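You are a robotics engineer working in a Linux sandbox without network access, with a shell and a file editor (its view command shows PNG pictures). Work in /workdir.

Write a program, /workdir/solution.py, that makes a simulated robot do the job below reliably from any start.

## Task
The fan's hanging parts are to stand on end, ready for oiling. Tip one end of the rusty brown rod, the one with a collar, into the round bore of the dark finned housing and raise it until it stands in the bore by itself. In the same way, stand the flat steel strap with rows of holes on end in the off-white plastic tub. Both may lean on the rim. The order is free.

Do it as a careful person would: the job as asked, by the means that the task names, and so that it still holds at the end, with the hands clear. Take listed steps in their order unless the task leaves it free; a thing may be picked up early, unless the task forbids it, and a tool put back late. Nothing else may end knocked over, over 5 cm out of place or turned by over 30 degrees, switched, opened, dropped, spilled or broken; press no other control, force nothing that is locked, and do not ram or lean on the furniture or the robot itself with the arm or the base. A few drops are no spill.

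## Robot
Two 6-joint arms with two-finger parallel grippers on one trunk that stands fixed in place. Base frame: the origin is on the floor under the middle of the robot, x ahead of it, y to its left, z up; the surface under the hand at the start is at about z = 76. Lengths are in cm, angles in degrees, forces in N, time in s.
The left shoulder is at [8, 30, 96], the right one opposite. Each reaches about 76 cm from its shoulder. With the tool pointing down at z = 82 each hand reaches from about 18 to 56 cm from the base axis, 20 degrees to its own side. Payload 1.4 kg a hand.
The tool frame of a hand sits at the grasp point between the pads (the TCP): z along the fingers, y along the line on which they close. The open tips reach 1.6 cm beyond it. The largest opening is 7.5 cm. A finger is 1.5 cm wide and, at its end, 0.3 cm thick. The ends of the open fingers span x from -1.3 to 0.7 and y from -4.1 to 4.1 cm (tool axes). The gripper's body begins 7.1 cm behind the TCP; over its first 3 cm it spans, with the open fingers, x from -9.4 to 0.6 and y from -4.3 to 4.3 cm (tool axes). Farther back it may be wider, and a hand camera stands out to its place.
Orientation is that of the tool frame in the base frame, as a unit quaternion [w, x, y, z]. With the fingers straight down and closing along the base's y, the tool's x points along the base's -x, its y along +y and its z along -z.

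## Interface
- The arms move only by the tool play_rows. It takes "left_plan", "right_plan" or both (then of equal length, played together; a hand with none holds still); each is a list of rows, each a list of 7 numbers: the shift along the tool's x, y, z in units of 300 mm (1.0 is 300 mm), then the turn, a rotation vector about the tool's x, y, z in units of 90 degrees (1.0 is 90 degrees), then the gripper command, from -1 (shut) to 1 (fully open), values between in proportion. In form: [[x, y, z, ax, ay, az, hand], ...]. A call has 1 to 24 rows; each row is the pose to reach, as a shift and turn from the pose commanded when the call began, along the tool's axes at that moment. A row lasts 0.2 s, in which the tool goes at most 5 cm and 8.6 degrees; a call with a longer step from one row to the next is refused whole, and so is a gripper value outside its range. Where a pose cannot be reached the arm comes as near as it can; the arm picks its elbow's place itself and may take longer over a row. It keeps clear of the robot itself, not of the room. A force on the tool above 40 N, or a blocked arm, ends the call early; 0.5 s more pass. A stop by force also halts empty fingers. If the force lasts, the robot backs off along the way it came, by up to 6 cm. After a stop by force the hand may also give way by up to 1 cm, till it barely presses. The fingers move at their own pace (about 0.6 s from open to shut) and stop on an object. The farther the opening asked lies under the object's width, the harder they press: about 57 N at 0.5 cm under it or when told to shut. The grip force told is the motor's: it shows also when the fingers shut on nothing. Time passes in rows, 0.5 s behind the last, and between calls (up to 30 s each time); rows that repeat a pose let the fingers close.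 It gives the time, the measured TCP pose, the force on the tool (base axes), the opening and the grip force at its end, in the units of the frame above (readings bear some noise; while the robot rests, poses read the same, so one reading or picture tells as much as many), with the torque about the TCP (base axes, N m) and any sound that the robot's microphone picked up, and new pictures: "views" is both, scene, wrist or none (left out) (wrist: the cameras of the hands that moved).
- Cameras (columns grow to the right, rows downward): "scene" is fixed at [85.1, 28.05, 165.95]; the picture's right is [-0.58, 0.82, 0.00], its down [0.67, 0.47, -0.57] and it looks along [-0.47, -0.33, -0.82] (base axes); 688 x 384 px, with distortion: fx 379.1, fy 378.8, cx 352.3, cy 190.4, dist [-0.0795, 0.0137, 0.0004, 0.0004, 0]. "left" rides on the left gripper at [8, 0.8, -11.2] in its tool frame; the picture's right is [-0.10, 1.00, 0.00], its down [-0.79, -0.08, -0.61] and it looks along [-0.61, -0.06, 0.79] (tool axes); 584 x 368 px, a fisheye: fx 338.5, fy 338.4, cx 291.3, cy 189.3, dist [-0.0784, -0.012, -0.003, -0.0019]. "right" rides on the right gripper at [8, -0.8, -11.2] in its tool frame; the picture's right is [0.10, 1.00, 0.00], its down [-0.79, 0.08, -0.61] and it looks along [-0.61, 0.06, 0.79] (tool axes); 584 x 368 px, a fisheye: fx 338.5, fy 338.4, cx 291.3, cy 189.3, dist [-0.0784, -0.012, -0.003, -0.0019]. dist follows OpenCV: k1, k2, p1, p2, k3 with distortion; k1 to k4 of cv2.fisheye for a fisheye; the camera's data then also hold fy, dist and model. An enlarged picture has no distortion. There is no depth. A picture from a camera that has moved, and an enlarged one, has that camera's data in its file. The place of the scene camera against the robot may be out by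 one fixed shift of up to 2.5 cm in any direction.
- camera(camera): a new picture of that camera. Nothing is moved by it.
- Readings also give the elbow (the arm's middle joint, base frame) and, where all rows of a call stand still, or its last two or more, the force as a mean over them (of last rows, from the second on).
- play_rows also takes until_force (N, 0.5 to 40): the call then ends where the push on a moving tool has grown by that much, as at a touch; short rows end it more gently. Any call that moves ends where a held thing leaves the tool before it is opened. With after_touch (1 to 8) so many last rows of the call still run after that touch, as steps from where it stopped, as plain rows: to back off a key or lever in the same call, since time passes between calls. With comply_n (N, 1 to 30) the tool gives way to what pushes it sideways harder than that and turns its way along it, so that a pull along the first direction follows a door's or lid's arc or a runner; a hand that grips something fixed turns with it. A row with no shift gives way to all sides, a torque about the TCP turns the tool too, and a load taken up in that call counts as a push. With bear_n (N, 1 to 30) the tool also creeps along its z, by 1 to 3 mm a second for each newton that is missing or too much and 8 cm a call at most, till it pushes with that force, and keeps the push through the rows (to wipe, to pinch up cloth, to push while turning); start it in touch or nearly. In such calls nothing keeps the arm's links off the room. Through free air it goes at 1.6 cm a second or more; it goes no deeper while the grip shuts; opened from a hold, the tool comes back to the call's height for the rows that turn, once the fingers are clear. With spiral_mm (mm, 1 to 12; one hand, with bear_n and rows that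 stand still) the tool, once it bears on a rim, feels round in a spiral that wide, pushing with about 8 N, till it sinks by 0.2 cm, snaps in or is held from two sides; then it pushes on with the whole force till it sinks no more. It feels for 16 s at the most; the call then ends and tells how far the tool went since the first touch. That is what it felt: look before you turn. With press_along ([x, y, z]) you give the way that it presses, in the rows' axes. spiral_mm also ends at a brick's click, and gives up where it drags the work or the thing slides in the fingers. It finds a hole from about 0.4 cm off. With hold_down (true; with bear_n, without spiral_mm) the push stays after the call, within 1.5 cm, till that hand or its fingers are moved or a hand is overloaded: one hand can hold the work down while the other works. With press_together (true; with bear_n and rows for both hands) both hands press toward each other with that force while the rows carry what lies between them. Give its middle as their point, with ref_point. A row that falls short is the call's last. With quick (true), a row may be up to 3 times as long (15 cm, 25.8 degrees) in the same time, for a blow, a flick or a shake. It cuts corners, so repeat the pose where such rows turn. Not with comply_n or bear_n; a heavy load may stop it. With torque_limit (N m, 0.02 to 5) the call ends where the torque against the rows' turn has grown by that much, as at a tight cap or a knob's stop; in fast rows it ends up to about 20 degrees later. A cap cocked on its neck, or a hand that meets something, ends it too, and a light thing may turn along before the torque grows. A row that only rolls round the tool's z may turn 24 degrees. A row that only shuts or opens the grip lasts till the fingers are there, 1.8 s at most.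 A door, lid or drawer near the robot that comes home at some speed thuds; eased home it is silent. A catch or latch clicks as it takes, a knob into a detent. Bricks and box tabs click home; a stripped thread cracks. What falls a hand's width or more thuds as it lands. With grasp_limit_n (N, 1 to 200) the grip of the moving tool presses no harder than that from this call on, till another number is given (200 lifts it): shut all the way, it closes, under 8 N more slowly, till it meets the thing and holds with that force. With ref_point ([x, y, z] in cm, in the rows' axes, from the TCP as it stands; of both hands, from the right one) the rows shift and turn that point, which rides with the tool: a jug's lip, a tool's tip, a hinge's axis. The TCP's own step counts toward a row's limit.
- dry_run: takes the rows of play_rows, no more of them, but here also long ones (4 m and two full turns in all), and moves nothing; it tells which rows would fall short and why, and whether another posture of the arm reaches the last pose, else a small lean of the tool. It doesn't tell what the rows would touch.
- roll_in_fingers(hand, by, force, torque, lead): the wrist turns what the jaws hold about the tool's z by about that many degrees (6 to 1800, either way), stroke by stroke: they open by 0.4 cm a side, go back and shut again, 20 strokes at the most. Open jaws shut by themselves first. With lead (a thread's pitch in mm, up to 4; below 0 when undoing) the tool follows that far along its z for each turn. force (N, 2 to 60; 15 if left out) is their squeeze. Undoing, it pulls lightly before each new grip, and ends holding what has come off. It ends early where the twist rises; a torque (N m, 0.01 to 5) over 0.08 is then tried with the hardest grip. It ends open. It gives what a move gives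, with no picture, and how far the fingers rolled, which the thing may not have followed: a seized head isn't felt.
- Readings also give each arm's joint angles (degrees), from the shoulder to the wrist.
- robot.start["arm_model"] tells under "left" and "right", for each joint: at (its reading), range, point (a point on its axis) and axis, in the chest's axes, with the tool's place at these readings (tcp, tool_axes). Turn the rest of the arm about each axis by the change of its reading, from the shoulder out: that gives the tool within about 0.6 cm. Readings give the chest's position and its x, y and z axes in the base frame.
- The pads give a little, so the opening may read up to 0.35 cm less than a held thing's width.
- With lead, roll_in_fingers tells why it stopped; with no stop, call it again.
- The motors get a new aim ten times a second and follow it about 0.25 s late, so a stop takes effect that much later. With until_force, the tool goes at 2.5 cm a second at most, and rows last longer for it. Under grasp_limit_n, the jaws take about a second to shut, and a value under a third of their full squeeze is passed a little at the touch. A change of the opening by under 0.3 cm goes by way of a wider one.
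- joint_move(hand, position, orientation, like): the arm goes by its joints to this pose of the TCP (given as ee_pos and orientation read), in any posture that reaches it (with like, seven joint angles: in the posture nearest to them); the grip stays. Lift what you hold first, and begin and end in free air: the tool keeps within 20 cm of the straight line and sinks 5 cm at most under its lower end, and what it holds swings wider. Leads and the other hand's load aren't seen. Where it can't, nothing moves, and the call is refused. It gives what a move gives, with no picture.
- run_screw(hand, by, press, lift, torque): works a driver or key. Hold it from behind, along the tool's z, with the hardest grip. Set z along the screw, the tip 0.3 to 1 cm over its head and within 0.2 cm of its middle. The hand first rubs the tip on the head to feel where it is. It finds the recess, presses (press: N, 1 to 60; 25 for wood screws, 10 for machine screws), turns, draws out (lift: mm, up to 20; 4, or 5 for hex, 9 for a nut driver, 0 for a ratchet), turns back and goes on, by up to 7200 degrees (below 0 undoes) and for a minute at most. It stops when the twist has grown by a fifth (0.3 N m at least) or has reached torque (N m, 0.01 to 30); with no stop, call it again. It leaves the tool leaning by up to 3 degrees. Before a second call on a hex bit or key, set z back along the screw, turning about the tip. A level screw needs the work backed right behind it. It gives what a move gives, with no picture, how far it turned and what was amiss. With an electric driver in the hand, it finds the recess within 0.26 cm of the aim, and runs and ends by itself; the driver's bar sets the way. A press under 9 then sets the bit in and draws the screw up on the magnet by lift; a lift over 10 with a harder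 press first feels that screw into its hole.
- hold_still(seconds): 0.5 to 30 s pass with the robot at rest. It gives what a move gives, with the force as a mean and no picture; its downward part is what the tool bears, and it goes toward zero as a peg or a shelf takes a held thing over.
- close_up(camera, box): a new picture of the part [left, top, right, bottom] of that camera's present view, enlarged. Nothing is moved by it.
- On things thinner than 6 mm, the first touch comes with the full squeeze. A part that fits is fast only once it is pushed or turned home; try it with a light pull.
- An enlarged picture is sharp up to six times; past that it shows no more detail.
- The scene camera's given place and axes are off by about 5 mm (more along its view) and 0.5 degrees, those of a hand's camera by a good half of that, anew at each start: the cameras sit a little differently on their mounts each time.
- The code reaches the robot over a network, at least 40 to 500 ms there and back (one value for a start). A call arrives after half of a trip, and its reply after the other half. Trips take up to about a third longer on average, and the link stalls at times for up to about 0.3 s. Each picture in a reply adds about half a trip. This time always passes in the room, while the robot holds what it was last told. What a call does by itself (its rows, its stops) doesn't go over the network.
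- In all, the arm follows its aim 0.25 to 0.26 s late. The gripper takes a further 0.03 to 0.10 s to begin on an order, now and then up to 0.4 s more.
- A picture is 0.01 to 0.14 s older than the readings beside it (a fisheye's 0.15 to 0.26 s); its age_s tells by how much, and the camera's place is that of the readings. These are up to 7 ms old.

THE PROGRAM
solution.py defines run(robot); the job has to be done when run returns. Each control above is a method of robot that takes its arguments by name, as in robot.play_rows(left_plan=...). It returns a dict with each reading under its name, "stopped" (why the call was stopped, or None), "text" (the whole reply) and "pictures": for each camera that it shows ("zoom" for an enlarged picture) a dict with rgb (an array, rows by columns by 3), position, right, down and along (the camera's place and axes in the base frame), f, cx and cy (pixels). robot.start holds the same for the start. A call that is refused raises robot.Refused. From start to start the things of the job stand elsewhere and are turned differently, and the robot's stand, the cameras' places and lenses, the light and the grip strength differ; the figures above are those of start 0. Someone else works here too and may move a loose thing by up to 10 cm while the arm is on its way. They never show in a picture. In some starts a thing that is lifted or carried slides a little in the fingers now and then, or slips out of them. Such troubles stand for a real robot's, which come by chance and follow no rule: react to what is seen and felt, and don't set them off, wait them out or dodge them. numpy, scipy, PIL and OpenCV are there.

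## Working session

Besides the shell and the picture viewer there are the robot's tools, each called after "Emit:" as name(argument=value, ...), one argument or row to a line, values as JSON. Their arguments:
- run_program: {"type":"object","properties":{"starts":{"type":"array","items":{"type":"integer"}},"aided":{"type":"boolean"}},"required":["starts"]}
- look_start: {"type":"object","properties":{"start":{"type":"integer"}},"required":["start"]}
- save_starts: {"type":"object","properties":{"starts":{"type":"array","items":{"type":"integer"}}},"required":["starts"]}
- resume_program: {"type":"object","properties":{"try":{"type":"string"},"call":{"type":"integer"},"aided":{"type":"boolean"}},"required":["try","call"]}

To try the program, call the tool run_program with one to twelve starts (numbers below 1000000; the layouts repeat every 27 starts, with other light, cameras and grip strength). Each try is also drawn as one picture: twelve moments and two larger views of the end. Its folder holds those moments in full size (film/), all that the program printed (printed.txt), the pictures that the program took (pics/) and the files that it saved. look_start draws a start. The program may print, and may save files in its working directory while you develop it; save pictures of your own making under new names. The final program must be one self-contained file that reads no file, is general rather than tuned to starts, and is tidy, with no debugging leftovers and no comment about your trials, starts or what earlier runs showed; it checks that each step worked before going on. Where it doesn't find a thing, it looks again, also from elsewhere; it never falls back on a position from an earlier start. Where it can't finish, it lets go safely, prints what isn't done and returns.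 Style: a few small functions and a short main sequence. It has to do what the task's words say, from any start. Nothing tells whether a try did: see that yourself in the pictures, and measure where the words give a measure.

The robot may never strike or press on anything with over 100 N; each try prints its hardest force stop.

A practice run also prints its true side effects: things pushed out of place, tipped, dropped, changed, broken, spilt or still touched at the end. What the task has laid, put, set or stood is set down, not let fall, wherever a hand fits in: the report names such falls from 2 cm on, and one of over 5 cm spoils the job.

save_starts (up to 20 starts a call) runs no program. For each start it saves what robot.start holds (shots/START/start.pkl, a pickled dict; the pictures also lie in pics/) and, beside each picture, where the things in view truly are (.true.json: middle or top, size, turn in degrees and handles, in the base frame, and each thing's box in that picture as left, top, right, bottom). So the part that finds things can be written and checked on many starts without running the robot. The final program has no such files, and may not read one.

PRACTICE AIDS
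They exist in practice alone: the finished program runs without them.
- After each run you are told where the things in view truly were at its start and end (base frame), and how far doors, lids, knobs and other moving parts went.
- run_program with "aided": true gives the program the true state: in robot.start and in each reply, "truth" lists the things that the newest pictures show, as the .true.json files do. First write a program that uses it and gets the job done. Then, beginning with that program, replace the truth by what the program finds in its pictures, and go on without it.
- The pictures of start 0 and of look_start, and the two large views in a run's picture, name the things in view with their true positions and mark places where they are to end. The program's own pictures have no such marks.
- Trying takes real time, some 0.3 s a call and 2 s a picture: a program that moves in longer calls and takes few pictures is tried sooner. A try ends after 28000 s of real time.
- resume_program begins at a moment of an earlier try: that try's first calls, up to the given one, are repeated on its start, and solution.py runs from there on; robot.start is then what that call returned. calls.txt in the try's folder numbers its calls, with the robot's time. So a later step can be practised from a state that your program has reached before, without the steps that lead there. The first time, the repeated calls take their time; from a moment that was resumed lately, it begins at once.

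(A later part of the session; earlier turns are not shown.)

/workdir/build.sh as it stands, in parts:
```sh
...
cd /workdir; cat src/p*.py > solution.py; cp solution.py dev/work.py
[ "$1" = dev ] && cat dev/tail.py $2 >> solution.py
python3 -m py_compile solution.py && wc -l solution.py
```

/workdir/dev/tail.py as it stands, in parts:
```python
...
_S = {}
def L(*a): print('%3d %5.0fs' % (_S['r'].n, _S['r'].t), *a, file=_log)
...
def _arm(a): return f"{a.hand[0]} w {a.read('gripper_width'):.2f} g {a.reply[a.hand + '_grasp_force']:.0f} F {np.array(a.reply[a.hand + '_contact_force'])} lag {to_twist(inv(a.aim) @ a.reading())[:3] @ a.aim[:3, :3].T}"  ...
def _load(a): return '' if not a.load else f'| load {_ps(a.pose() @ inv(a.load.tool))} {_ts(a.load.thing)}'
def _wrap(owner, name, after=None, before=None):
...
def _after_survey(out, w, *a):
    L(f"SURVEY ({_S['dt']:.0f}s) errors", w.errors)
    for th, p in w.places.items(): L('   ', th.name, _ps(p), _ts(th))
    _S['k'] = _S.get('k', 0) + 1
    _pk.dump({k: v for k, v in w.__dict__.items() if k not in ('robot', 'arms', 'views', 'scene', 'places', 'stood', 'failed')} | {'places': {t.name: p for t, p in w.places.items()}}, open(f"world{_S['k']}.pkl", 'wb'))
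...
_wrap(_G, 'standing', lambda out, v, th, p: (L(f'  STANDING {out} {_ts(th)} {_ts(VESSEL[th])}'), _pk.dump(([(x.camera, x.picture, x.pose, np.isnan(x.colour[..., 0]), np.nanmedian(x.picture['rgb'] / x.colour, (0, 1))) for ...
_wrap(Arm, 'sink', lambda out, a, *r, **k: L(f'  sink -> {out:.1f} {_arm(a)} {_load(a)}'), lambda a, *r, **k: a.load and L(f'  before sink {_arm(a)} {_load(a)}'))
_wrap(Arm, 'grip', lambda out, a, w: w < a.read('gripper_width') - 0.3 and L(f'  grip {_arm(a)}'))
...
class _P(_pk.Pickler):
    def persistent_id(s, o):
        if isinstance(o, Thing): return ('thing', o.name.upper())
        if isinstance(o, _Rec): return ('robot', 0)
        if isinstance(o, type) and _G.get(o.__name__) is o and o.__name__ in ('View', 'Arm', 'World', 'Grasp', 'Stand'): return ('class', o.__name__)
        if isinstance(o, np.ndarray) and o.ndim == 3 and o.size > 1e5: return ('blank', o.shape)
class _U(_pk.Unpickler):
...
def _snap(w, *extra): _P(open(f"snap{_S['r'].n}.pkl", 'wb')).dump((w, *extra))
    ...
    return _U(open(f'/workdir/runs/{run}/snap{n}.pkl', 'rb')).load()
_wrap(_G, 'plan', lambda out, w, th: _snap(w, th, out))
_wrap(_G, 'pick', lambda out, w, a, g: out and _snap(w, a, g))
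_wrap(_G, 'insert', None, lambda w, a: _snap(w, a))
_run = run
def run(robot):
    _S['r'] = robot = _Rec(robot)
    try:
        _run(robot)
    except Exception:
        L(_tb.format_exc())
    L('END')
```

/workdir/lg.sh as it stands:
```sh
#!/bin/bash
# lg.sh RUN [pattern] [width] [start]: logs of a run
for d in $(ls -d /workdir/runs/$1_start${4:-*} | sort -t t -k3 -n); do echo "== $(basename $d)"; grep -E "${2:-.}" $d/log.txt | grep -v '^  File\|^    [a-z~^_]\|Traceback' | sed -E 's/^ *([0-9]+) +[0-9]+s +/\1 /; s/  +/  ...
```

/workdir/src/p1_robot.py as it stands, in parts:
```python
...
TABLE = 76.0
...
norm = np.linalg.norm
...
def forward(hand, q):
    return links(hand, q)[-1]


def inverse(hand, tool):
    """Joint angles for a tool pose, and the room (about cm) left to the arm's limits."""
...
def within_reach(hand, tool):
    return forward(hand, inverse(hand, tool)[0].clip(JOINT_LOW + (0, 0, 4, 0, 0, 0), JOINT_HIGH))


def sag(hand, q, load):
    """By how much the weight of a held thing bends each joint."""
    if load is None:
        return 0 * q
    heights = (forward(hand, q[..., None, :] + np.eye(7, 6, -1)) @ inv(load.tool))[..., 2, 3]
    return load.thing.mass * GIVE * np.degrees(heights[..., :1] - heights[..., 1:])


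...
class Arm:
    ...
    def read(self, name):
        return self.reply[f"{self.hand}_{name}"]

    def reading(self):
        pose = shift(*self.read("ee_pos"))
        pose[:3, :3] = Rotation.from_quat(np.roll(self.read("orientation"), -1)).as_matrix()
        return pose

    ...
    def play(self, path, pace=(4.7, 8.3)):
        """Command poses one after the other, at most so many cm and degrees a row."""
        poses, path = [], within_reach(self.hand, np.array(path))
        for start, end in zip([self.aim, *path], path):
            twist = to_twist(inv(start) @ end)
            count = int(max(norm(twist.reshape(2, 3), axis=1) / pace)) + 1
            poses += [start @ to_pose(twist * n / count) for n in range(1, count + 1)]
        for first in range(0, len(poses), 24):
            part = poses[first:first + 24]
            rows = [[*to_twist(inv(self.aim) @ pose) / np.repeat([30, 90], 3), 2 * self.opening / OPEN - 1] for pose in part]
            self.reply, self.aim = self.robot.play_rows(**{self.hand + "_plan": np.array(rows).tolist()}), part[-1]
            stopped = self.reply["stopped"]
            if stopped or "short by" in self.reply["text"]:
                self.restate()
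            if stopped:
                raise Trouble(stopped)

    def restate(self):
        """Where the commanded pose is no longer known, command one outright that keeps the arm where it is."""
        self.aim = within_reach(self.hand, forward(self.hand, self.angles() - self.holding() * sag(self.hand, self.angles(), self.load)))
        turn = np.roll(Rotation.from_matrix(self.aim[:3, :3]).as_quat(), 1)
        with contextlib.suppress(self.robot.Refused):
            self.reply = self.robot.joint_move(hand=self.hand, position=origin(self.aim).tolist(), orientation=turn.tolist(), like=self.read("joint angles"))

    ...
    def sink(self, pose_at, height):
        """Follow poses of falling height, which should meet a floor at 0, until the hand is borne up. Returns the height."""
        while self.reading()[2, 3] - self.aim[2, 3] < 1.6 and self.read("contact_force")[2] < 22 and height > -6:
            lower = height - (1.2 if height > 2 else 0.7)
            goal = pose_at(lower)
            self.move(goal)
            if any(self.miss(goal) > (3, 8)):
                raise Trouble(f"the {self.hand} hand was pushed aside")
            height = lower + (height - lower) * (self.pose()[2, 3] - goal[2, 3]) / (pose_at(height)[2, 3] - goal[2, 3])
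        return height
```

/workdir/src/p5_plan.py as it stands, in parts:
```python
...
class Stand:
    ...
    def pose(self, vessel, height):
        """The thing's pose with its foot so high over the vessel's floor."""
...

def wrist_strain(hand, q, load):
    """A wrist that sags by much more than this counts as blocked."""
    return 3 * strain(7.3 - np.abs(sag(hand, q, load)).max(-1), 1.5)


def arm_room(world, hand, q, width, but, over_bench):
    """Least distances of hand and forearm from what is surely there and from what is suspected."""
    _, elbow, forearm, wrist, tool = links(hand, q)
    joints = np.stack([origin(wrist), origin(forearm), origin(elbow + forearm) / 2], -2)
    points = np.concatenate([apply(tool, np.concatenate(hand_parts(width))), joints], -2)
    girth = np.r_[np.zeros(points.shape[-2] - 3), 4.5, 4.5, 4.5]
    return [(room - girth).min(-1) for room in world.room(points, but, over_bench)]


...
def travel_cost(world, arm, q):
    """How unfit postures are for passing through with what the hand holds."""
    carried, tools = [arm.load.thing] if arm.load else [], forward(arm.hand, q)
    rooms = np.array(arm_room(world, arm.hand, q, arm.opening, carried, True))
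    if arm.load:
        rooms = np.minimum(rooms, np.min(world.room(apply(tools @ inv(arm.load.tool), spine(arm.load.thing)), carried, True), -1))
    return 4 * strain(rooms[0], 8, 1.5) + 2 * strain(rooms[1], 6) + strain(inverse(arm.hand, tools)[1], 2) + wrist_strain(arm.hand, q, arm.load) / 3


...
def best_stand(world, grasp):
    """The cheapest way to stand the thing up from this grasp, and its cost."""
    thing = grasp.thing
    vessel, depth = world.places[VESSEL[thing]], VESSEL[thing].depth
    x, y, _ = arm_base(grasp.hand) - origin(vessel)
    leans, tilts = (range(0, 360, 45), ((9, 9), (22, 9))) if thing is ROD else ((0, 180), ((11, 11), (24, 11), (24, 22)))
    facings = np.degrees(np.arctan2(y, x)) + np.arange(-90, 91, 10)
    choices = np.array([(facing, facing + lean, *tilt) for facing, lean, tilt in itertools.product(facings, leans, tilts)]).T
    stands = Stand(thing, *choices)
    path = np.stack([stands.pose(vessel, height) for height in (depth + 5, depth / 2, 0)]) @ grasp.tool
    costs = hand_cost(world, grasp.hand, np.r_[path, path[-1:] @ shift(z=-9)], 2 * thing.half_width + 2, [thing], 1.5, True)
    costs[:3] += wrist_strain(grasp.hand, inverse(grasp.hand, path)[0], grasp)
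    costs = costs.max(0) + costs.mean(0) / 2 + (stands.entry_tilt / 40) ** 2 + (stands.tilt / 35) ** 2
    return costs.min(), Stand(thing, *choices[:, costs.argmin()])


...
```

```bash
cd /workdir; free -m; df -h /workdir /tmp | cat; du -sh runs runs/022_*; ls -la --time-style=full-iso runs/022_start0 runs/022_start5 | cut -c24-; cat /sys/fs/cgroup/memory.max /sys/fs/cgroup/memory.peak /sys/fs/cgroup/memory.events 2>/dev/null; ps aux --sort=-rss | head -5 | cut -c1-200; for d in runs/022_*; do tail -n 2 $d/log.txt | cut -c1-150; done
```

```text
               total        used        free      shared  buff/cache   available
Mem:            3987         345        3038          13         828        3641
Swap:              0           0           0
Filesystem      Size  Used Avail Use% Mounted on
/dev/vda        252G  4.9G   77G   6% /
/dev/vda        252G  4.9G   77G   6% /
2.3G	runs


nt     4096 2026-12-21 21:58:58.431547297 +0000 .
nt     4096 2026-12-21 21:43:25.383502647 +0000 ..
nt    12288 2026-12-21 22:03:21.025051411 +0000 .link
nt   645686 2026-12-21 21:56:57.344979058 +0000 held153.pkl
nt   645686 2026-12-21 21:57:34.057507639 +0000 held159.pkl
nt   645686 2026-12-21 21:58:58.435547298 +0000 held169.pkl
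nt   645688 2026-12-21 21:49:45.169709390 +0000 held64.pkl
nt   645688 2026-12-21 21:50:19.532120035 +0000 held70.pkl
nt     4800 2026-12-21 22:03:13.623559509 +0000 log.txt
nt     4096 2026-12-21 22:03:13.600522366 +0000 pics
nt      448 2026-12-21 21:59:04.911547607 +0000 printed.txt
nt 23840643 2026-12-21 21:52:21.495528302 +0000 snap102.pkl
nt 27258476 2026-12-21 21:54:02.339533128 +0000 snap121.pkl
nt 27258424 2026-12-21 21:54:36.387534757 +0000 snap130.pkl
nt 30692988 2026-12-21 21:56:47.835541048 +0000 snap151.pkl
nt 30692526 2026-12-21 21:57:01.395541697 +0000 snap154.pkl
nt 17149349 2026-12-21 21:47:57.639515675 +0000 snap40.pkl
nt 20885928 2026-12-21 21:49:36.607520411 +0000 snap62.pkl
nt 20885636 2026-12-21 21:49:48.507520981 +0000 snap65.pkl
nt    59362 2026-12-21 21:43:25.393675590 +0000 solution.py
nt  2773015 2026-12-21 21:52:14.291527957 +0000 stand102.pkl
nt  2064113 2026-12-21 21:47:55.703515583 +0000 world1.pkl



nt     4096 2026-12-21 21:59:39.307549253 +0000 .
nt     4096 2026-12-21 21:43:25.383502647 +0000 ..
nt    12288 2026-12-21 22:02:55.432399415 +0000 .link
nt   645688 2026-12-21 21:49:19.129303146 +0000 held59.pkl
nt   645688 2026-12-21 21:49:58.329782456 +0000 held66.pkl
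nt     4288 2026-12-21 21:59:39.307549253 +0000 log.txt
nt     4096 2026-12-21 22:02:46.800824567 +0000 pics
nt      514 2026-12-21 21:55:56.395538586 +0000 printed.txt
nt 27034954 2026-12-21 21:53:22.319531213 +0000 snap113.pkl
nt 27035255 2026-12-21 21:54:06.223533314 +0000 snap128.pkl
nt 16738490 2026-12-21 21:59:39.403549258 +0000 snap183.pkl
nt 16785674 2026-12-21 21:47:51.795515396 +0000 snap39.pkl
nt 20502309 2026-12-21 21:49:10.883519180 +0000 snap57.pkl
nt 20502060 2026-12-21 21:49:22.235519724 +0000 snap60.pkl
nt 23349392 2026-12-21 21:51:46.499526627 +0000 snap95.pkl
nt    59362 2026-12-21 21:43:25.393433203 +0000 solution.py
nt  2773014 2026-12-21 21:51:35.899526120 +0000 stand95.pkl
nt  2028461 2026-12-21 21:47:49.455515284 +0000 world1.pkl
nt  2012308 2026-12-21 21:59:33.087548956 +0000 world2.pkl
USER       PID %CPU %MEM    VSZ   RSS TTY      STAT START   TIME COMMAND
root         1  0.5  0.3  67784 13488 ?        S<Ll 18:00   1:21 /process_api --firecracker-init --addr 0.0.0.0:2024 --max-ws-buffer-size 32768 --block-local-connections --log-vsock-port 5002 --contro
agent      447  0.0  0.1   5940  4928 ?        Ss   18:00   0:00 bash /dev/fd/3
agent     4822  0.0  0.1   7112  4232 ?        R    22:05   0:00 ps aux --sort=-rss
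176   460s   before sink l w 2.22 g 57 F [-2.   7.2 -3.9] lag [ 0.  -0.5 -0.9] q4 -2.3/-1.7 | load [25.9 -6.5 85.2] hd 94 tilt -0 TRUE [26.3 -6.6 84.9
188   474s   sink -> 0.1 l w 2.22 g 57 F [-1.7  0.4  5.3] lag [-0.  -0.4  1.9] q4 1.8/-1.7 | load [26.  -6.7 77.5] hd 94 tilt 0 TRUE [26.3 -6.6 77.4] 
212   442s   swung rod -0.6
213   442s   lifted r w 2.21 g 50 F [-3.9 -0.6 -6.9] lag [-1.4 -0.  -2. ] q4 0.0/0.1 | load [ 43.6 -19.4  84.2] hd -44 tilt 4 TRUE [ 43.  -19.4  83.9]
204   474s     tub [ 48.9 -31.8  84.7] hd 0 tilt -0 TRUE [ 49.3 -32.   80.3] yaw -66.0 tilt 0 z [76.0, 84.7]
205   474s     rod [ 31.9 -26.   77.4] hd 111 tilt -0 TRUE [ 32.7 -26.3  77.3] yaw -70.0 tilt 30 z [74.9, 79.7]
183   431s     housing [76.5 11.4 89.5] hd 0 tilt -0 TRUE [77.  11.5 75.9] yaw 90.0 tilt None z None
183   431s PLAN rod take 0.1 l turn0 off1 side-0 pitch24 STAND (5s)
```

```bash
cd /workdir; rm -f runs/022_*/snap*.pkl; python3 - <<'E'
s=open('src/p1_robot.py').read()
s=s.replace('''        for first in range(0, len(poses), 24):
            part = poses[first:first + 24]
''','''        for first in range(0, len(poses), 20):
            part = self.unstrained(poses[first:first + 20])
''')
s=s.replace('''    def restate(self):''','''    def unstrained(self, poses):
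        """A wrist that ends a call far under its aim counts as blocked: let it arrive from above, borne by its friction."""
        q = inverse(self.hand, poses[-1])[0]
        bend = sag(self.hand, q, self.load)
        return poses + [within_reach(self.hand, forward(self.hand, q - 0.45 * bend))] * 3 + poses[-1:] if norm(bend) > 4.5 else poses

    def restate(self):''')
s=s.replace('''self.read("contact_force")[2] < 22 and height > -6:
            lower = height - (1.2 if height > 2 else 0.7)''','''norm(self.read("contact_force")) < 20 and height > -6:
            lower = height - (1.2 if height > 1.9 else 0.5)''')
open('src/p1_robot.py','w').write(s)
s=open('src/p5_plan.py').read()
a=s.index("def wrist_strain");b=s.index("def arm_room")
s=s[:a]+s[b:]
s=s.replace(" + wrist_strain(arm.hand, q, arm.load) / 3","").replace("    costs[:3] += wrist_strain(grasp.hand, inverse(grasp.hand, path)[0], grasp)\n","")
open('src/p5_plan.py','w').write(s)
t=open('dev/tail.py').read()
t=t.replace("    L('END')","    L('END rss %d MB' % (__import__('resource').getrusage(0).ru_maxrss / 1000))")
t=t.replace("_wrap(Arm, 'sink', lambda out, a, *r, **k: L(f'  sink -> {out:.1f} {_arm(a)} {_load(a)}'), lambda a, *r, **k: a.load and L(f'  before sink {_arm(a)} {_load(a)}'))",
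"""_wrap(Arm, 'move', lambda out, a, g: _S.setdefault('tr', []).append('%.1f/%.1f/%.0f' % (a.pose()[2, 3] - TABLE, a.reading()[2, 3] - a.aim[2, 3], norm(a.read('contact_force')))))
_wrap(Arm, 'sink', lambda out, a, *r, **k: (L('  trace', *_S['tr'][-7:]), L(f'  sink -> {out:.1f} {_arm(a)} {_load(a)}')), lambda a, *r, **k: (_S.update(tr=[]), a.load and L(f'  before sink {_arm(a)} {_load(a)}')))""")
t=t.replace("if isinstance(o, np.ndarray) and o.ndim == 3 and o.size > 1e5: return ('blank', o.shape)","if isinstance(o, np.ndarray) and o.ndim == 3 and o.size > 1e5: return ('blank', o.shape)")
t=t.replace("_wrap(_G, 'plan', lambda out, w, th: _snap(w, th, out))\n","").replace("_wrap(_G, 'insert', None, lambda w, a: _snap(w, a))\n","")
t=t.replace("L(f\"SURVEY ({_S['dt']:.0f}s) errors\", w.errors)","L(f\"SURVEY ({_S['dt']:.0f}s) rss {__import__('resource').getrusage(0).ru_maxrss // 1000} errors\", w.errors); _snap(w)")
open('dev/tail.py','w').write(t)
E
./lg.sh 014 'PLAN rod|STOPPED|grip \(0|sink ->|before rel' 170 8 | head -14;  ./lg.sh 014 'PLAN rod|STOPPED|grip \(0|sink ->|before rel' 170 3 | head -8; ./lg.sh 022 '^16[0-9]' 200 4
```

```text
== 014_start8
42 PLAN rod cost 12.3 r turn0 off-1.5 side-0 pitch0 RELAY -> [35.1 -0.7 77.4] hd 123 tilt -0 (8s)
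63 sink -> 0.1 r w 5.39 g 0 F [0.1 -0.5 6.8] lag [0.2 0.1 2. ] 
64 grip (0,) {} r w 2.38 g 60 F [-7.1 -0.3 6. ] lag [0.3 0.2 2. ] 
66 before release r w 1.72 g 0 F [-0.1 0.5 -1.9] lag [-0.2 -0.2 -1. ] | load [53.8 -20.5 85.5] hd 81 tilt 1 TRUE [53.5 -21. 77.3] yaw -98.0 tilt 29 z [74.9, 79.7]
129 sink -> -0.1 l w 6.97 g 0 F [-4. 1. 9.] lag [0.1 -0.1 1.7] 
130 grip (0,) {} l w 4.36 g 60 F [0.6 0. 7.4] lag [0.3 -0.2 1.7] 
147 sink -> -0.0 l w 4.31 g 59 F [-3.1 2.9 14.2] lag [0.2 -0.4 2.1] | load [34.8 11.1 76.4] hd 127 tilt 0 TRUE [36.3 10.4 76.2] yaw -145.0 tilt 0 z [76.0, 76.4]
148 before release l w 4.31 g 59 F [-3.1 2.9 14.2] lag [0.2 -0.4 2.1] | load [34.8 11.1 76.4] hd 127 tilt 0 TRUE [36.3 10.4 76.2] yaw -145.0 tilt 0 z [76.0, 76.4]
175 sink -> -0.1 r w 7.03 g 0 F [-3.5 -4.4 12.5] lag [-0.1 0.6 1.8] 
176 grip (0,) {} r w 4.33 g 60 F [-1. -0.8 13.2] lag [-0.1 0.6 1.8] 
178 grip (0,) {'force': 8} r w 4.42 g 10 F [-0.1 -2.6 13.4] lag [-0.1 0.6 1.8] | load [35.1 11. 76.4] hd 125 tilt -1 TRUE [36.3 10.4 76.2] yaw -144.0 tilt 0 z [76.0, 76.4
181 grip (0,) {} r w 4.33 g 57 F [1.9 1.3 -2.5] lag [-0.2 -0.4 -3. ] | load [34.2 11.2 77.3] hd 125 tilt 2 TRUE [35.6 10.5 76.7] yaw -146.0 tilt 4 z [76.0, 77.4]
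208 sink -> 10.1 r w 4.32 g 56 F [3.3 4.4 -2.9] lag [0.1 -12.7 2.4] | load [34.2 -2.4 85.5] hd -51 tilt 10 TRUE [36.2 -4. 85.1] yaw 39.0 tilt 5 z [84.2, 86.0]
== 014_start3
40 PLAN rod cost 4.6 l turn0 off7 side-0 pitch0 STAND droop0 face-158 lean270 entry8 (3s)
58 sink -> -0.4 l w 5.35 g 0 F [-5.9 3.6 5.9] lag [0.2 -0.2 1.7] 
59 grip (0,) {} l w 2.34 g 53 F [-0.7 1.2 6.3] lag [0.3 -0.2 1.7] 
107 sink -> 13.8 l w 2.21 g 53 F [-2.7 -1.5 2.4] lag [0.1 0.1 2.4] | load [51.2 60.4 104.9] hd -52 tilt 82 TRUE [46.6 59.6 103.9] yaw 48.0 tilt 78 z [88.8, 119.0]
125 sink -> -0.3 l w 2.22 g 53 F [3.6 -4.5 8.1] lag [-1.1 0.6 1.9] | load [37.5 10. 77.3] hd 114 tilt -1 TRUE [35.9 12.3 77.4] yaw -65.0 tilt 22 z [75.0, 79.8]
126 before release l w 2.22 g 53 F [3.6 -4.5 8.1] lag [-1.1 0.6 1.9] | load [37.5 10. 77.3] hd 114 tilt -1 TRUE [35.9 12.3 77.4] yaw -65.0 tilt 22 z [75.0, 79.8]
183 sink -> -0.4 l w 6.96 g 0 F [-0.2 1.9 17.1] lag [0. 0.5 1.7] 
== 022_start4
161 sink -> 0.0 r w 5.39 g 0 F [-4. -4.9 16.3] lag [0.6 -0.8 2. ] 
163 grip r w 2.36 g 52 F [-0.2 -3.6 13. ] lag [0.4 -0.6 1.5]
164 PRINT the right hand does not hold the rod
165 STOPPED play_rows stopped in row 1 (right hand): the held thing left the tool
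166 PRINT stopped in row 1 (right hand): the held thing left the tool
```

```bash
cd /workdir; ls; wc -l src/*.py dev/*.py; cat build.sh lg.sh
```

```text
__pycache__
build.sh
dev
lg.sh
mk.py
pics
runs
shots
solution.py
src
start0
tab.py
   267 src/p1_robot.py
   152 src/p2_view.py
   120 src/p3_find.py
   128 src/p4_world.py
   222 src/p5_plan.py
   256 src/p6_job.py
     7 dev/e1.py
    21 dev/exp.py
    27 dev/h1.py
    10 dev/h2.py
    25 dev/h3.py
     5 dev/h4.py
    82 dev/kin.py
    49 dev/lib.py
    12 dev/m1.py
    15 dev/m2.py
    18 dev/m3.py
    56 dev/m4.py
     8 dev/m5.py
     8 dev/m6.py
    36 dev/off.py
    14 dev/pr.py
    18 dev/probe2.py
    14 dev/s1.py
     7 dev/t1.py
    10 dev/tab2.py
    90 dev/tail.py
     9 dev/v1.py
    29 dev/v10.py
    29 dev/v11.py
    15 dev/v2.py
    18 dev/v3.py
    19 dev/v4.py
    27 dev/v5.py
    13 dev/v6.py
    25 dev/v7.py
    25 dev/v8.py
    27 dev/v9.py
  1145 dev/work.py
  3058 total
#!/bin/bash
# build.sh [dev [experiment.py]] : concatenates src parts into solution.py (dev adds the logging tail)
cd /workdir; cat src/p*.py > solution.py; cp solution.py dev/work.py
[ "$1" = dev ] && cat dev/tail.py $2 >> solution.py
python3 -m py_compile solution.py && wc -l solution.py
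#!/bin/bash
# lg.sh RUN [pattern] [width] [start]: logs of a run
for d in $(ls -d /workdir/runs/$1_start${4:-*} | sort -t t -k3 -n); do echo "== $(basename $d)"; grep -E "${2:-.}" $d/log.txt | grep -v '^  File\|^    [a-z~^_]\|Traceback' | sed -E 's/^ *([0-9]+) +[0-9]+s +/\1 /; s/  +/ /g; s/\[ /[/g; s/; the commanded pose is now the measured one//' | cut -c1-${3:-260}; done
```

```bash
cd /workdir; cat src/p1*.py
```

```text
"""Stand the rod in the finned housing and the slotted strap in the plastic tub.

Lengths are in cm and angles in degrees; a pose is a 4x4 matrix in the robot's base frame.
"""
import contextlib
import itertools
from dataclasses import dataclass, replace

import cv2
import numpy as np
from scipy import ndimage
from scipy.optimize import least_squares
from scipy.spatial import KDTree
from scipy.spatial.distance import cdist
from scipy.spatial.transform import Rotation

TABLE = 76.0


class Trouble(Exception):
    """A step did not go as planned."""


# ---------------------------------------------------------------- geometry

inv = np.linalg.inv
norm = np.linalg.norm


def shift(x=0.0, y=0.0, z=0.0):
    offset = np.stack(np.broadcast_arrays(x, y, z), -1)
    pose = np.tile(np.eye(4), offset.shape[:-1] + (1, 1))
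    pose[..., :3, 3] = offset
    return pose


def spin(axis, degrees):
    angle = np.radians(degrees)
    i, j = {"x": (1, 2), "y": (2, 0), "z": (0, 1)}[axis]
    pose = np.tile(np.eye(4), np.shape(angle) + (1, 1))
    pose[..., i, i] = pose[..., j, j] = np.cos(angle)
    pose[..., j, i], pose[..., i, j] = np.sin(angle), -np.sin(angle)
    return pose


def to_pose(twist):
    """The pose that six numbers give: a shift and a rotation vector."""
    pose = shift(*twist[:3])
    pose[:3, :3] = Rotation.from_rotvec(twist[3:], degrees=True).as_matrix()
    return pose


def to_twist(pose):
    return np.r_[pose[:3, 3], Rotation.from_matrix(pose[:3, :3]).as_rotvec(degrees=True)]


def origin(pose):
    return pose[..., :3, 3]


def apply(pose, points):
    return points @ np.swapaxes(pose[..., :3, :3], -1, -2) + pose[..., None, :3, 3]


def grid(*axes):
    return np.stack(np.meshgrid(*axes, indexing="ij"), -1)


def box(xs, ys, zs, count=2):
    return grid(*(np.linspace(*span, count) for span in (xs, ys, zs))).reshape(-1, 3)


def circle(radius, count):
    angle = np.arange(count) * 2 * np.pi / count
    return radius * np.c_[np.cos(angle), np.sin(angle), 0 * angle]


# ---------------------------------------------------------------- the robot's build

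SIDE = {"left": 1, "right": -1}
UPPER_ARM, FOREARM, WRIST_LINK, KINK = 26.4, 25.2, 7.4, 13.77
WRIST = np.array([-4.37, 0.0, -16.64])
JOINT_LOW = np.array([-140, -88, 13.8, -88, -88, -118])
JOINT_HIGH = np.array([140, 118, 175, 88, 88, 118])
GIVE = np.array([0, 0.06, 0.07, 0.51, 0.57, 0.57])      # how far 1 kg on a lever of 1 cm bends each joint
PLINTH = np.array([[-10, 16], [-44.5, 44.5], [80, 86]])
COLUMN = np.array([[-2.5, 2.5], [-2.5, 2.5], [86, 150]])
FINGERTIP = np.array([-0.3, 0.0, 1.6])
OPEN = 7.5


def arm_base(hand):
    return np.array([6.0, 30.0 * SIDE[hand], 96.0])


def links(hand, q):
    """Poses of shoulder, elbow, forearm's end, wrist and tool at the joint angles q."""
    q = np.moveaxis(np.asarray(q, float), -1, 0)
    shoulder = shift(*arm_base(hand)) @ spin("z", q[0]) @ shift(x=2) @ spin("y", q[1])
    elbow = shoulder @ shift(z=UPPER_ARM) @ spin("y", q[2] - KINK)
    forearm = elbow @ shift(z=FOREARM) @ spin("y", q[3] + KINK)
    wrist = forearm @ shift(z=WRIST_LINK)
    tool = wrist @ spin("x", -q[4]) @ spin("z", -q[5]) @ shift(*-WRIST)
    return shoulder, elbow, forearm, wrist, tool


def forward(hand, q):
    return links(hand, q)[-1]


def inverse(hand, tool):
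    """Joint angles for a tool pose, and the room (about cm) left to the arm's limits."""
    x, y, z = np.moveaxis(origin(tool @ shift(*WRIST)) - arm_base(hand), -1, 0)
    yaw = np.degrees(np.arctan2(y, x))
    turned = spin("z", -yaw) @ tool
    side = np.degrees(np.arcsin(np.clip(turned[..., 1, 2], -1, 1)))
    pitch = (np.degrees(np.arctan2(turned[..., 0, 2], turned[..., 2, 2])) + 45) % 360 - 45
    roll = np.degrees(np.arctan2(-turned[..., 1, 0], turned[..., 1, 1]))
    out = np.hypot(x, y) - 2 - WRIST_LINK * np.sin(np.radians(pitch))
    up = z - WRIST_LINK * np.cos(np.radians(pitch))
    span = np.hypot(out, up)
    bend = np.arccos(np.clip((span**2 - UPPER_ARM**2 - FOREARM**2) / (2 * UPPER_ARM * FOREARM), -1, 1))
    shoulder = np.degrees(np.arctan2(out, up) - np.arctan2(FOREARM * np.sin(bend), UPPER_ARM + FOREARM * np.cos(bend)))
    elbow = np.degrees(bend) + KINK
    q = np.stack([yaw, shoulder, elbow, pitch - shoulder - elbow, side, roll], -1)
    to_limits = np.minimum(q - JOINT_LOW, JOINT_HIGH - q).min(-1)
    return q, np.minimum(UPPER_ARM + FOREARM - span, to_limits / 4)


def within_reach(hand, tool):
    return forward(hand, inverse(hand, tool)[0].clip(JOINT_LOW + (0, 0, 4, 0, 0, 0), JOINT_HIGH))


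def sag(hand, q, load):
    """By how much the weight of a held thing bends each joint."""
    if load is None:
        return 0 * q
    heights = (forward(hand, q[..., None, :] + np.eye(7, 6, -1)) @ inv(load.tool))[..., 2, 3]
    return load.thing.mass * GIVE * np.degrees(heights[..., :1] - heights[..., 1:])


def hand_parts(width):
    """The fingers, body, motor, camera and camera stalk as convex point sets in the tool frame."""
    parts = []
    for side in (1, -1):
        tip = box((-1.2, 0.6), (side * width / 2, side * (width / 2 + 0.4)), (1.6, 1.6))
        root = box((-9.4, 0.6), (side * width / 2, side * (width / 2 + 2.7)), (-7.1, -7.1))
        parts.append(np.concatenate([tip + (root - tip) * share for share in np.linspace(0, 1, 4)]))
    return parts + [box((-9.4, 0.6), (-4.4, 4.4), (-10.1, -7.1), 3), box((-7.9, -0.9), (-3.5, 3.5), (-20, -10), 3),
                    box((7.4, 11.2), (-2.5, 2.5), (-14.8, -11.2)), box((0, 7.4), (-1, 1), (-14.5, -12.5))]


def arm_parts(hand, q, width):
    """The whole arm as convex point sets in the base frame."""
    *joints, tool = links(hand, q)
    joints = [arm_base(hand) - (0, 0, 6)] + [origin(joint) for joint in joints]
    ball = np.concatenate([apply(spin("y", turn), circle(5, 8)) for turn in (0, 45, 90, 135)])
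    limbs = [(np.linspace(a, b, 4)[:, None] + ball).reshape(-1, 3) for a, b in zip(joints, joints[1:])]
    return limbs + [apply(tool, part) for part in hand_parts(width)]


# ---------------------------------------------------------------- moving an arm

class Arm:
    """One arm. Goals are true poses: the sag and the joint errors that the cameras reveal are allowed for."""

    def __init__(self, robot, hand):
        self.robot, self.hand, self.reply = robot, hand, robot.start
        self.aim = self.reading()
        self.opening = OPEN
        self.error = np.zeros(6)
        self.load = None

    def read(self, name):
        return self.reply[f"{self.hand}_{name}"]

    def reading(self):
        pose = shift(*self.read("ee_pos"))
        pose[:3, :3] = Rotation.from_quat(np.roll(self.read("orientation"), -1)).as_matrix()
        return pose

    def angles(self):
        return inverse(self.hand, self.reading())[0]

    def pose(self):
        return forward(self.hand, self.angles() + self.error)

    def holding(self):
        return self.load is not None and -0.6 < self.read("gripper_width") - 2 * self.load.thing.half_width < 1

    def play(self, path, pace=(4.7, 8.3)):
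        """Command poses one after the other, at most so many cm and degrees a row."""
        poses, path = [], within_reach(self.hand, np.array(path))
        for start, end in zip([self.aim, *path], path):
            twist = to_twist(inv(start) @ end)
            count = int(max(norm(twist.reshape(2, 3), axis=1) / pace)) + 1
            poses += [start @ to_pose(twist * n / count) for n in range(1, count + 1)]
        for first in range(0, len(poses), 20):
            part = self.unstrained(poses[first:first + 20])
            rows = [[*to_twist(inv(self.aim) @ pose) / np.repeat([30, 90], 3), 2 * self.opening / OPEN - 1] for pose in part]
            self.reply, self.aim = self.robot.play_rows(**{self.hand + "_plan": np.array(rows).tolist()}), part[-1]
            stopped = self.reply["stopped"]
            if stopped or "short by" in self.reply["text"]:
                self.restate()
            if stopped:
                raise Trouble(stopped)

    def unstrained(self, poses):
        """A wrist that ends a call far under its aim counts as blocked: let it arrive from above, borne by its friction."""
        q = inverse(self.hand, poses[-1])[0]
        bend = sag(self.hand, q, self.load)
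        return poses + [within_reach(self.hand, forward(self.hand, q - 0.45 * bend))] * 3 + poses[-1:] if norm(bend) > 4.5 else poses

    def restate(self):
        """Where the commanded pose is no longer known, command one outright that keeps the arm where it is."""
        self.aim = within_reach(self.hand, forward(self.hand, self.angles() - self.holding() * sag(self.hand, self.angles(), self.load)))
        turn = np.roll(Rotation.from_matrix(self.aim[:3, :3]).as_quat(), 1)
        with contextlib.suppress(self.robot.Refused):
            self.reply = self.robot.joint_move(hand=self.hand, position=origin(self.aim).tolist(), orientation=turn.tolist(), like=self.read("joint angles"))

    def grip(self, opening):
        self.opening = min(opening, OPEN)
        self.play([self.aim] * 7)

    def relax(self, share=1.0):
        """Take back that share of the push on what the hand touches."""
        self.play([self.aim @ to_pose(share * to_twist(inv(self.aim) @ self.reading()))])

    def miss(self, goal):
        """How many cm and degrees the hand is from the goal."""
        return norm(to_twist(inv(self.pose()) @ goal).reshape(2, 3), axis=1)

    def move(self, goal):
        """Go straight by what the joints lack to the goal."""
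        lack = inverse(self.hand, goal)[0] - self.angles() - self.error
        self.play([forward(self.hand, inverse(self.hand, self.aim)[0] + lack)], pace=(1.5, 4))

    def settle(self, goal):
        """Move until the soft joints have really brought the hand to the goal."""
        for _ in range(6):
            if all(self.miss(goal) < (0.3, 1)):
                return
            self.move(goal)
        if any(self.miss(goal) > (2, 6)):
            raise Trouble(f"the {self.hand} hand does not get to its goal")

    def swing(self, stations):
        """Go by the joints through the stations, easing in and out."""
        knots = np.r_[[inverse(self.hand, self.aim)[0]], stations - self.error - sag(self.hand, stations, self.load)]
        poses = forward(self.hand, np.concatenate([np.linspace(a, b, 400) for a, b in zip(knots, knots[1:])]))
        steps = inv(poses[:-1]) @ poses[1:]
        turns = np.degrees(Rotation.from_matrix(steps[:, :3, :3]).magnitude())
        rows = np.cumsum(np.maximum(norm(origin(steps), axis=1) / 4, turns / 7)) * (1.5 if self.load else 1)
        ends = np.linspace(0, 1, int(1.25 * rows[-1]) + 3)[1:]
        ends = (ends - 0.2 * np.sin(2 * np.pi * ends) / (2 * np.pi)) * rows[-1]
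        self.play([*poses[1:][np.searchsorted(rows, ends[:-1])], poses[-1], poses[-1]])

    def sink(self, pose_at, height):
        """Follow poses of falling height, which should meet a floor at 0, until the hand is borne up. Returns the height."""
        while self.reading()[2, 3] - self.aim[2, 3] < 1.6 and norm(self.read("contact_force")) < 20 and height > -6:
            lower = height - (1.2 if height > 1.9 else 0.5)
            goal = pose_at(lower)
            self.move(goal)
            if any(self.miss(goal) > (3, 8)):
                raise Trouble(f"the {self.hand} hand was pushed aside")
            height = lower + (height - lower) * (self.pose()[2, 3] - goal[2, 3]) / (pose_at(height)[2, 3] - goal[2, 3])
        return height
```

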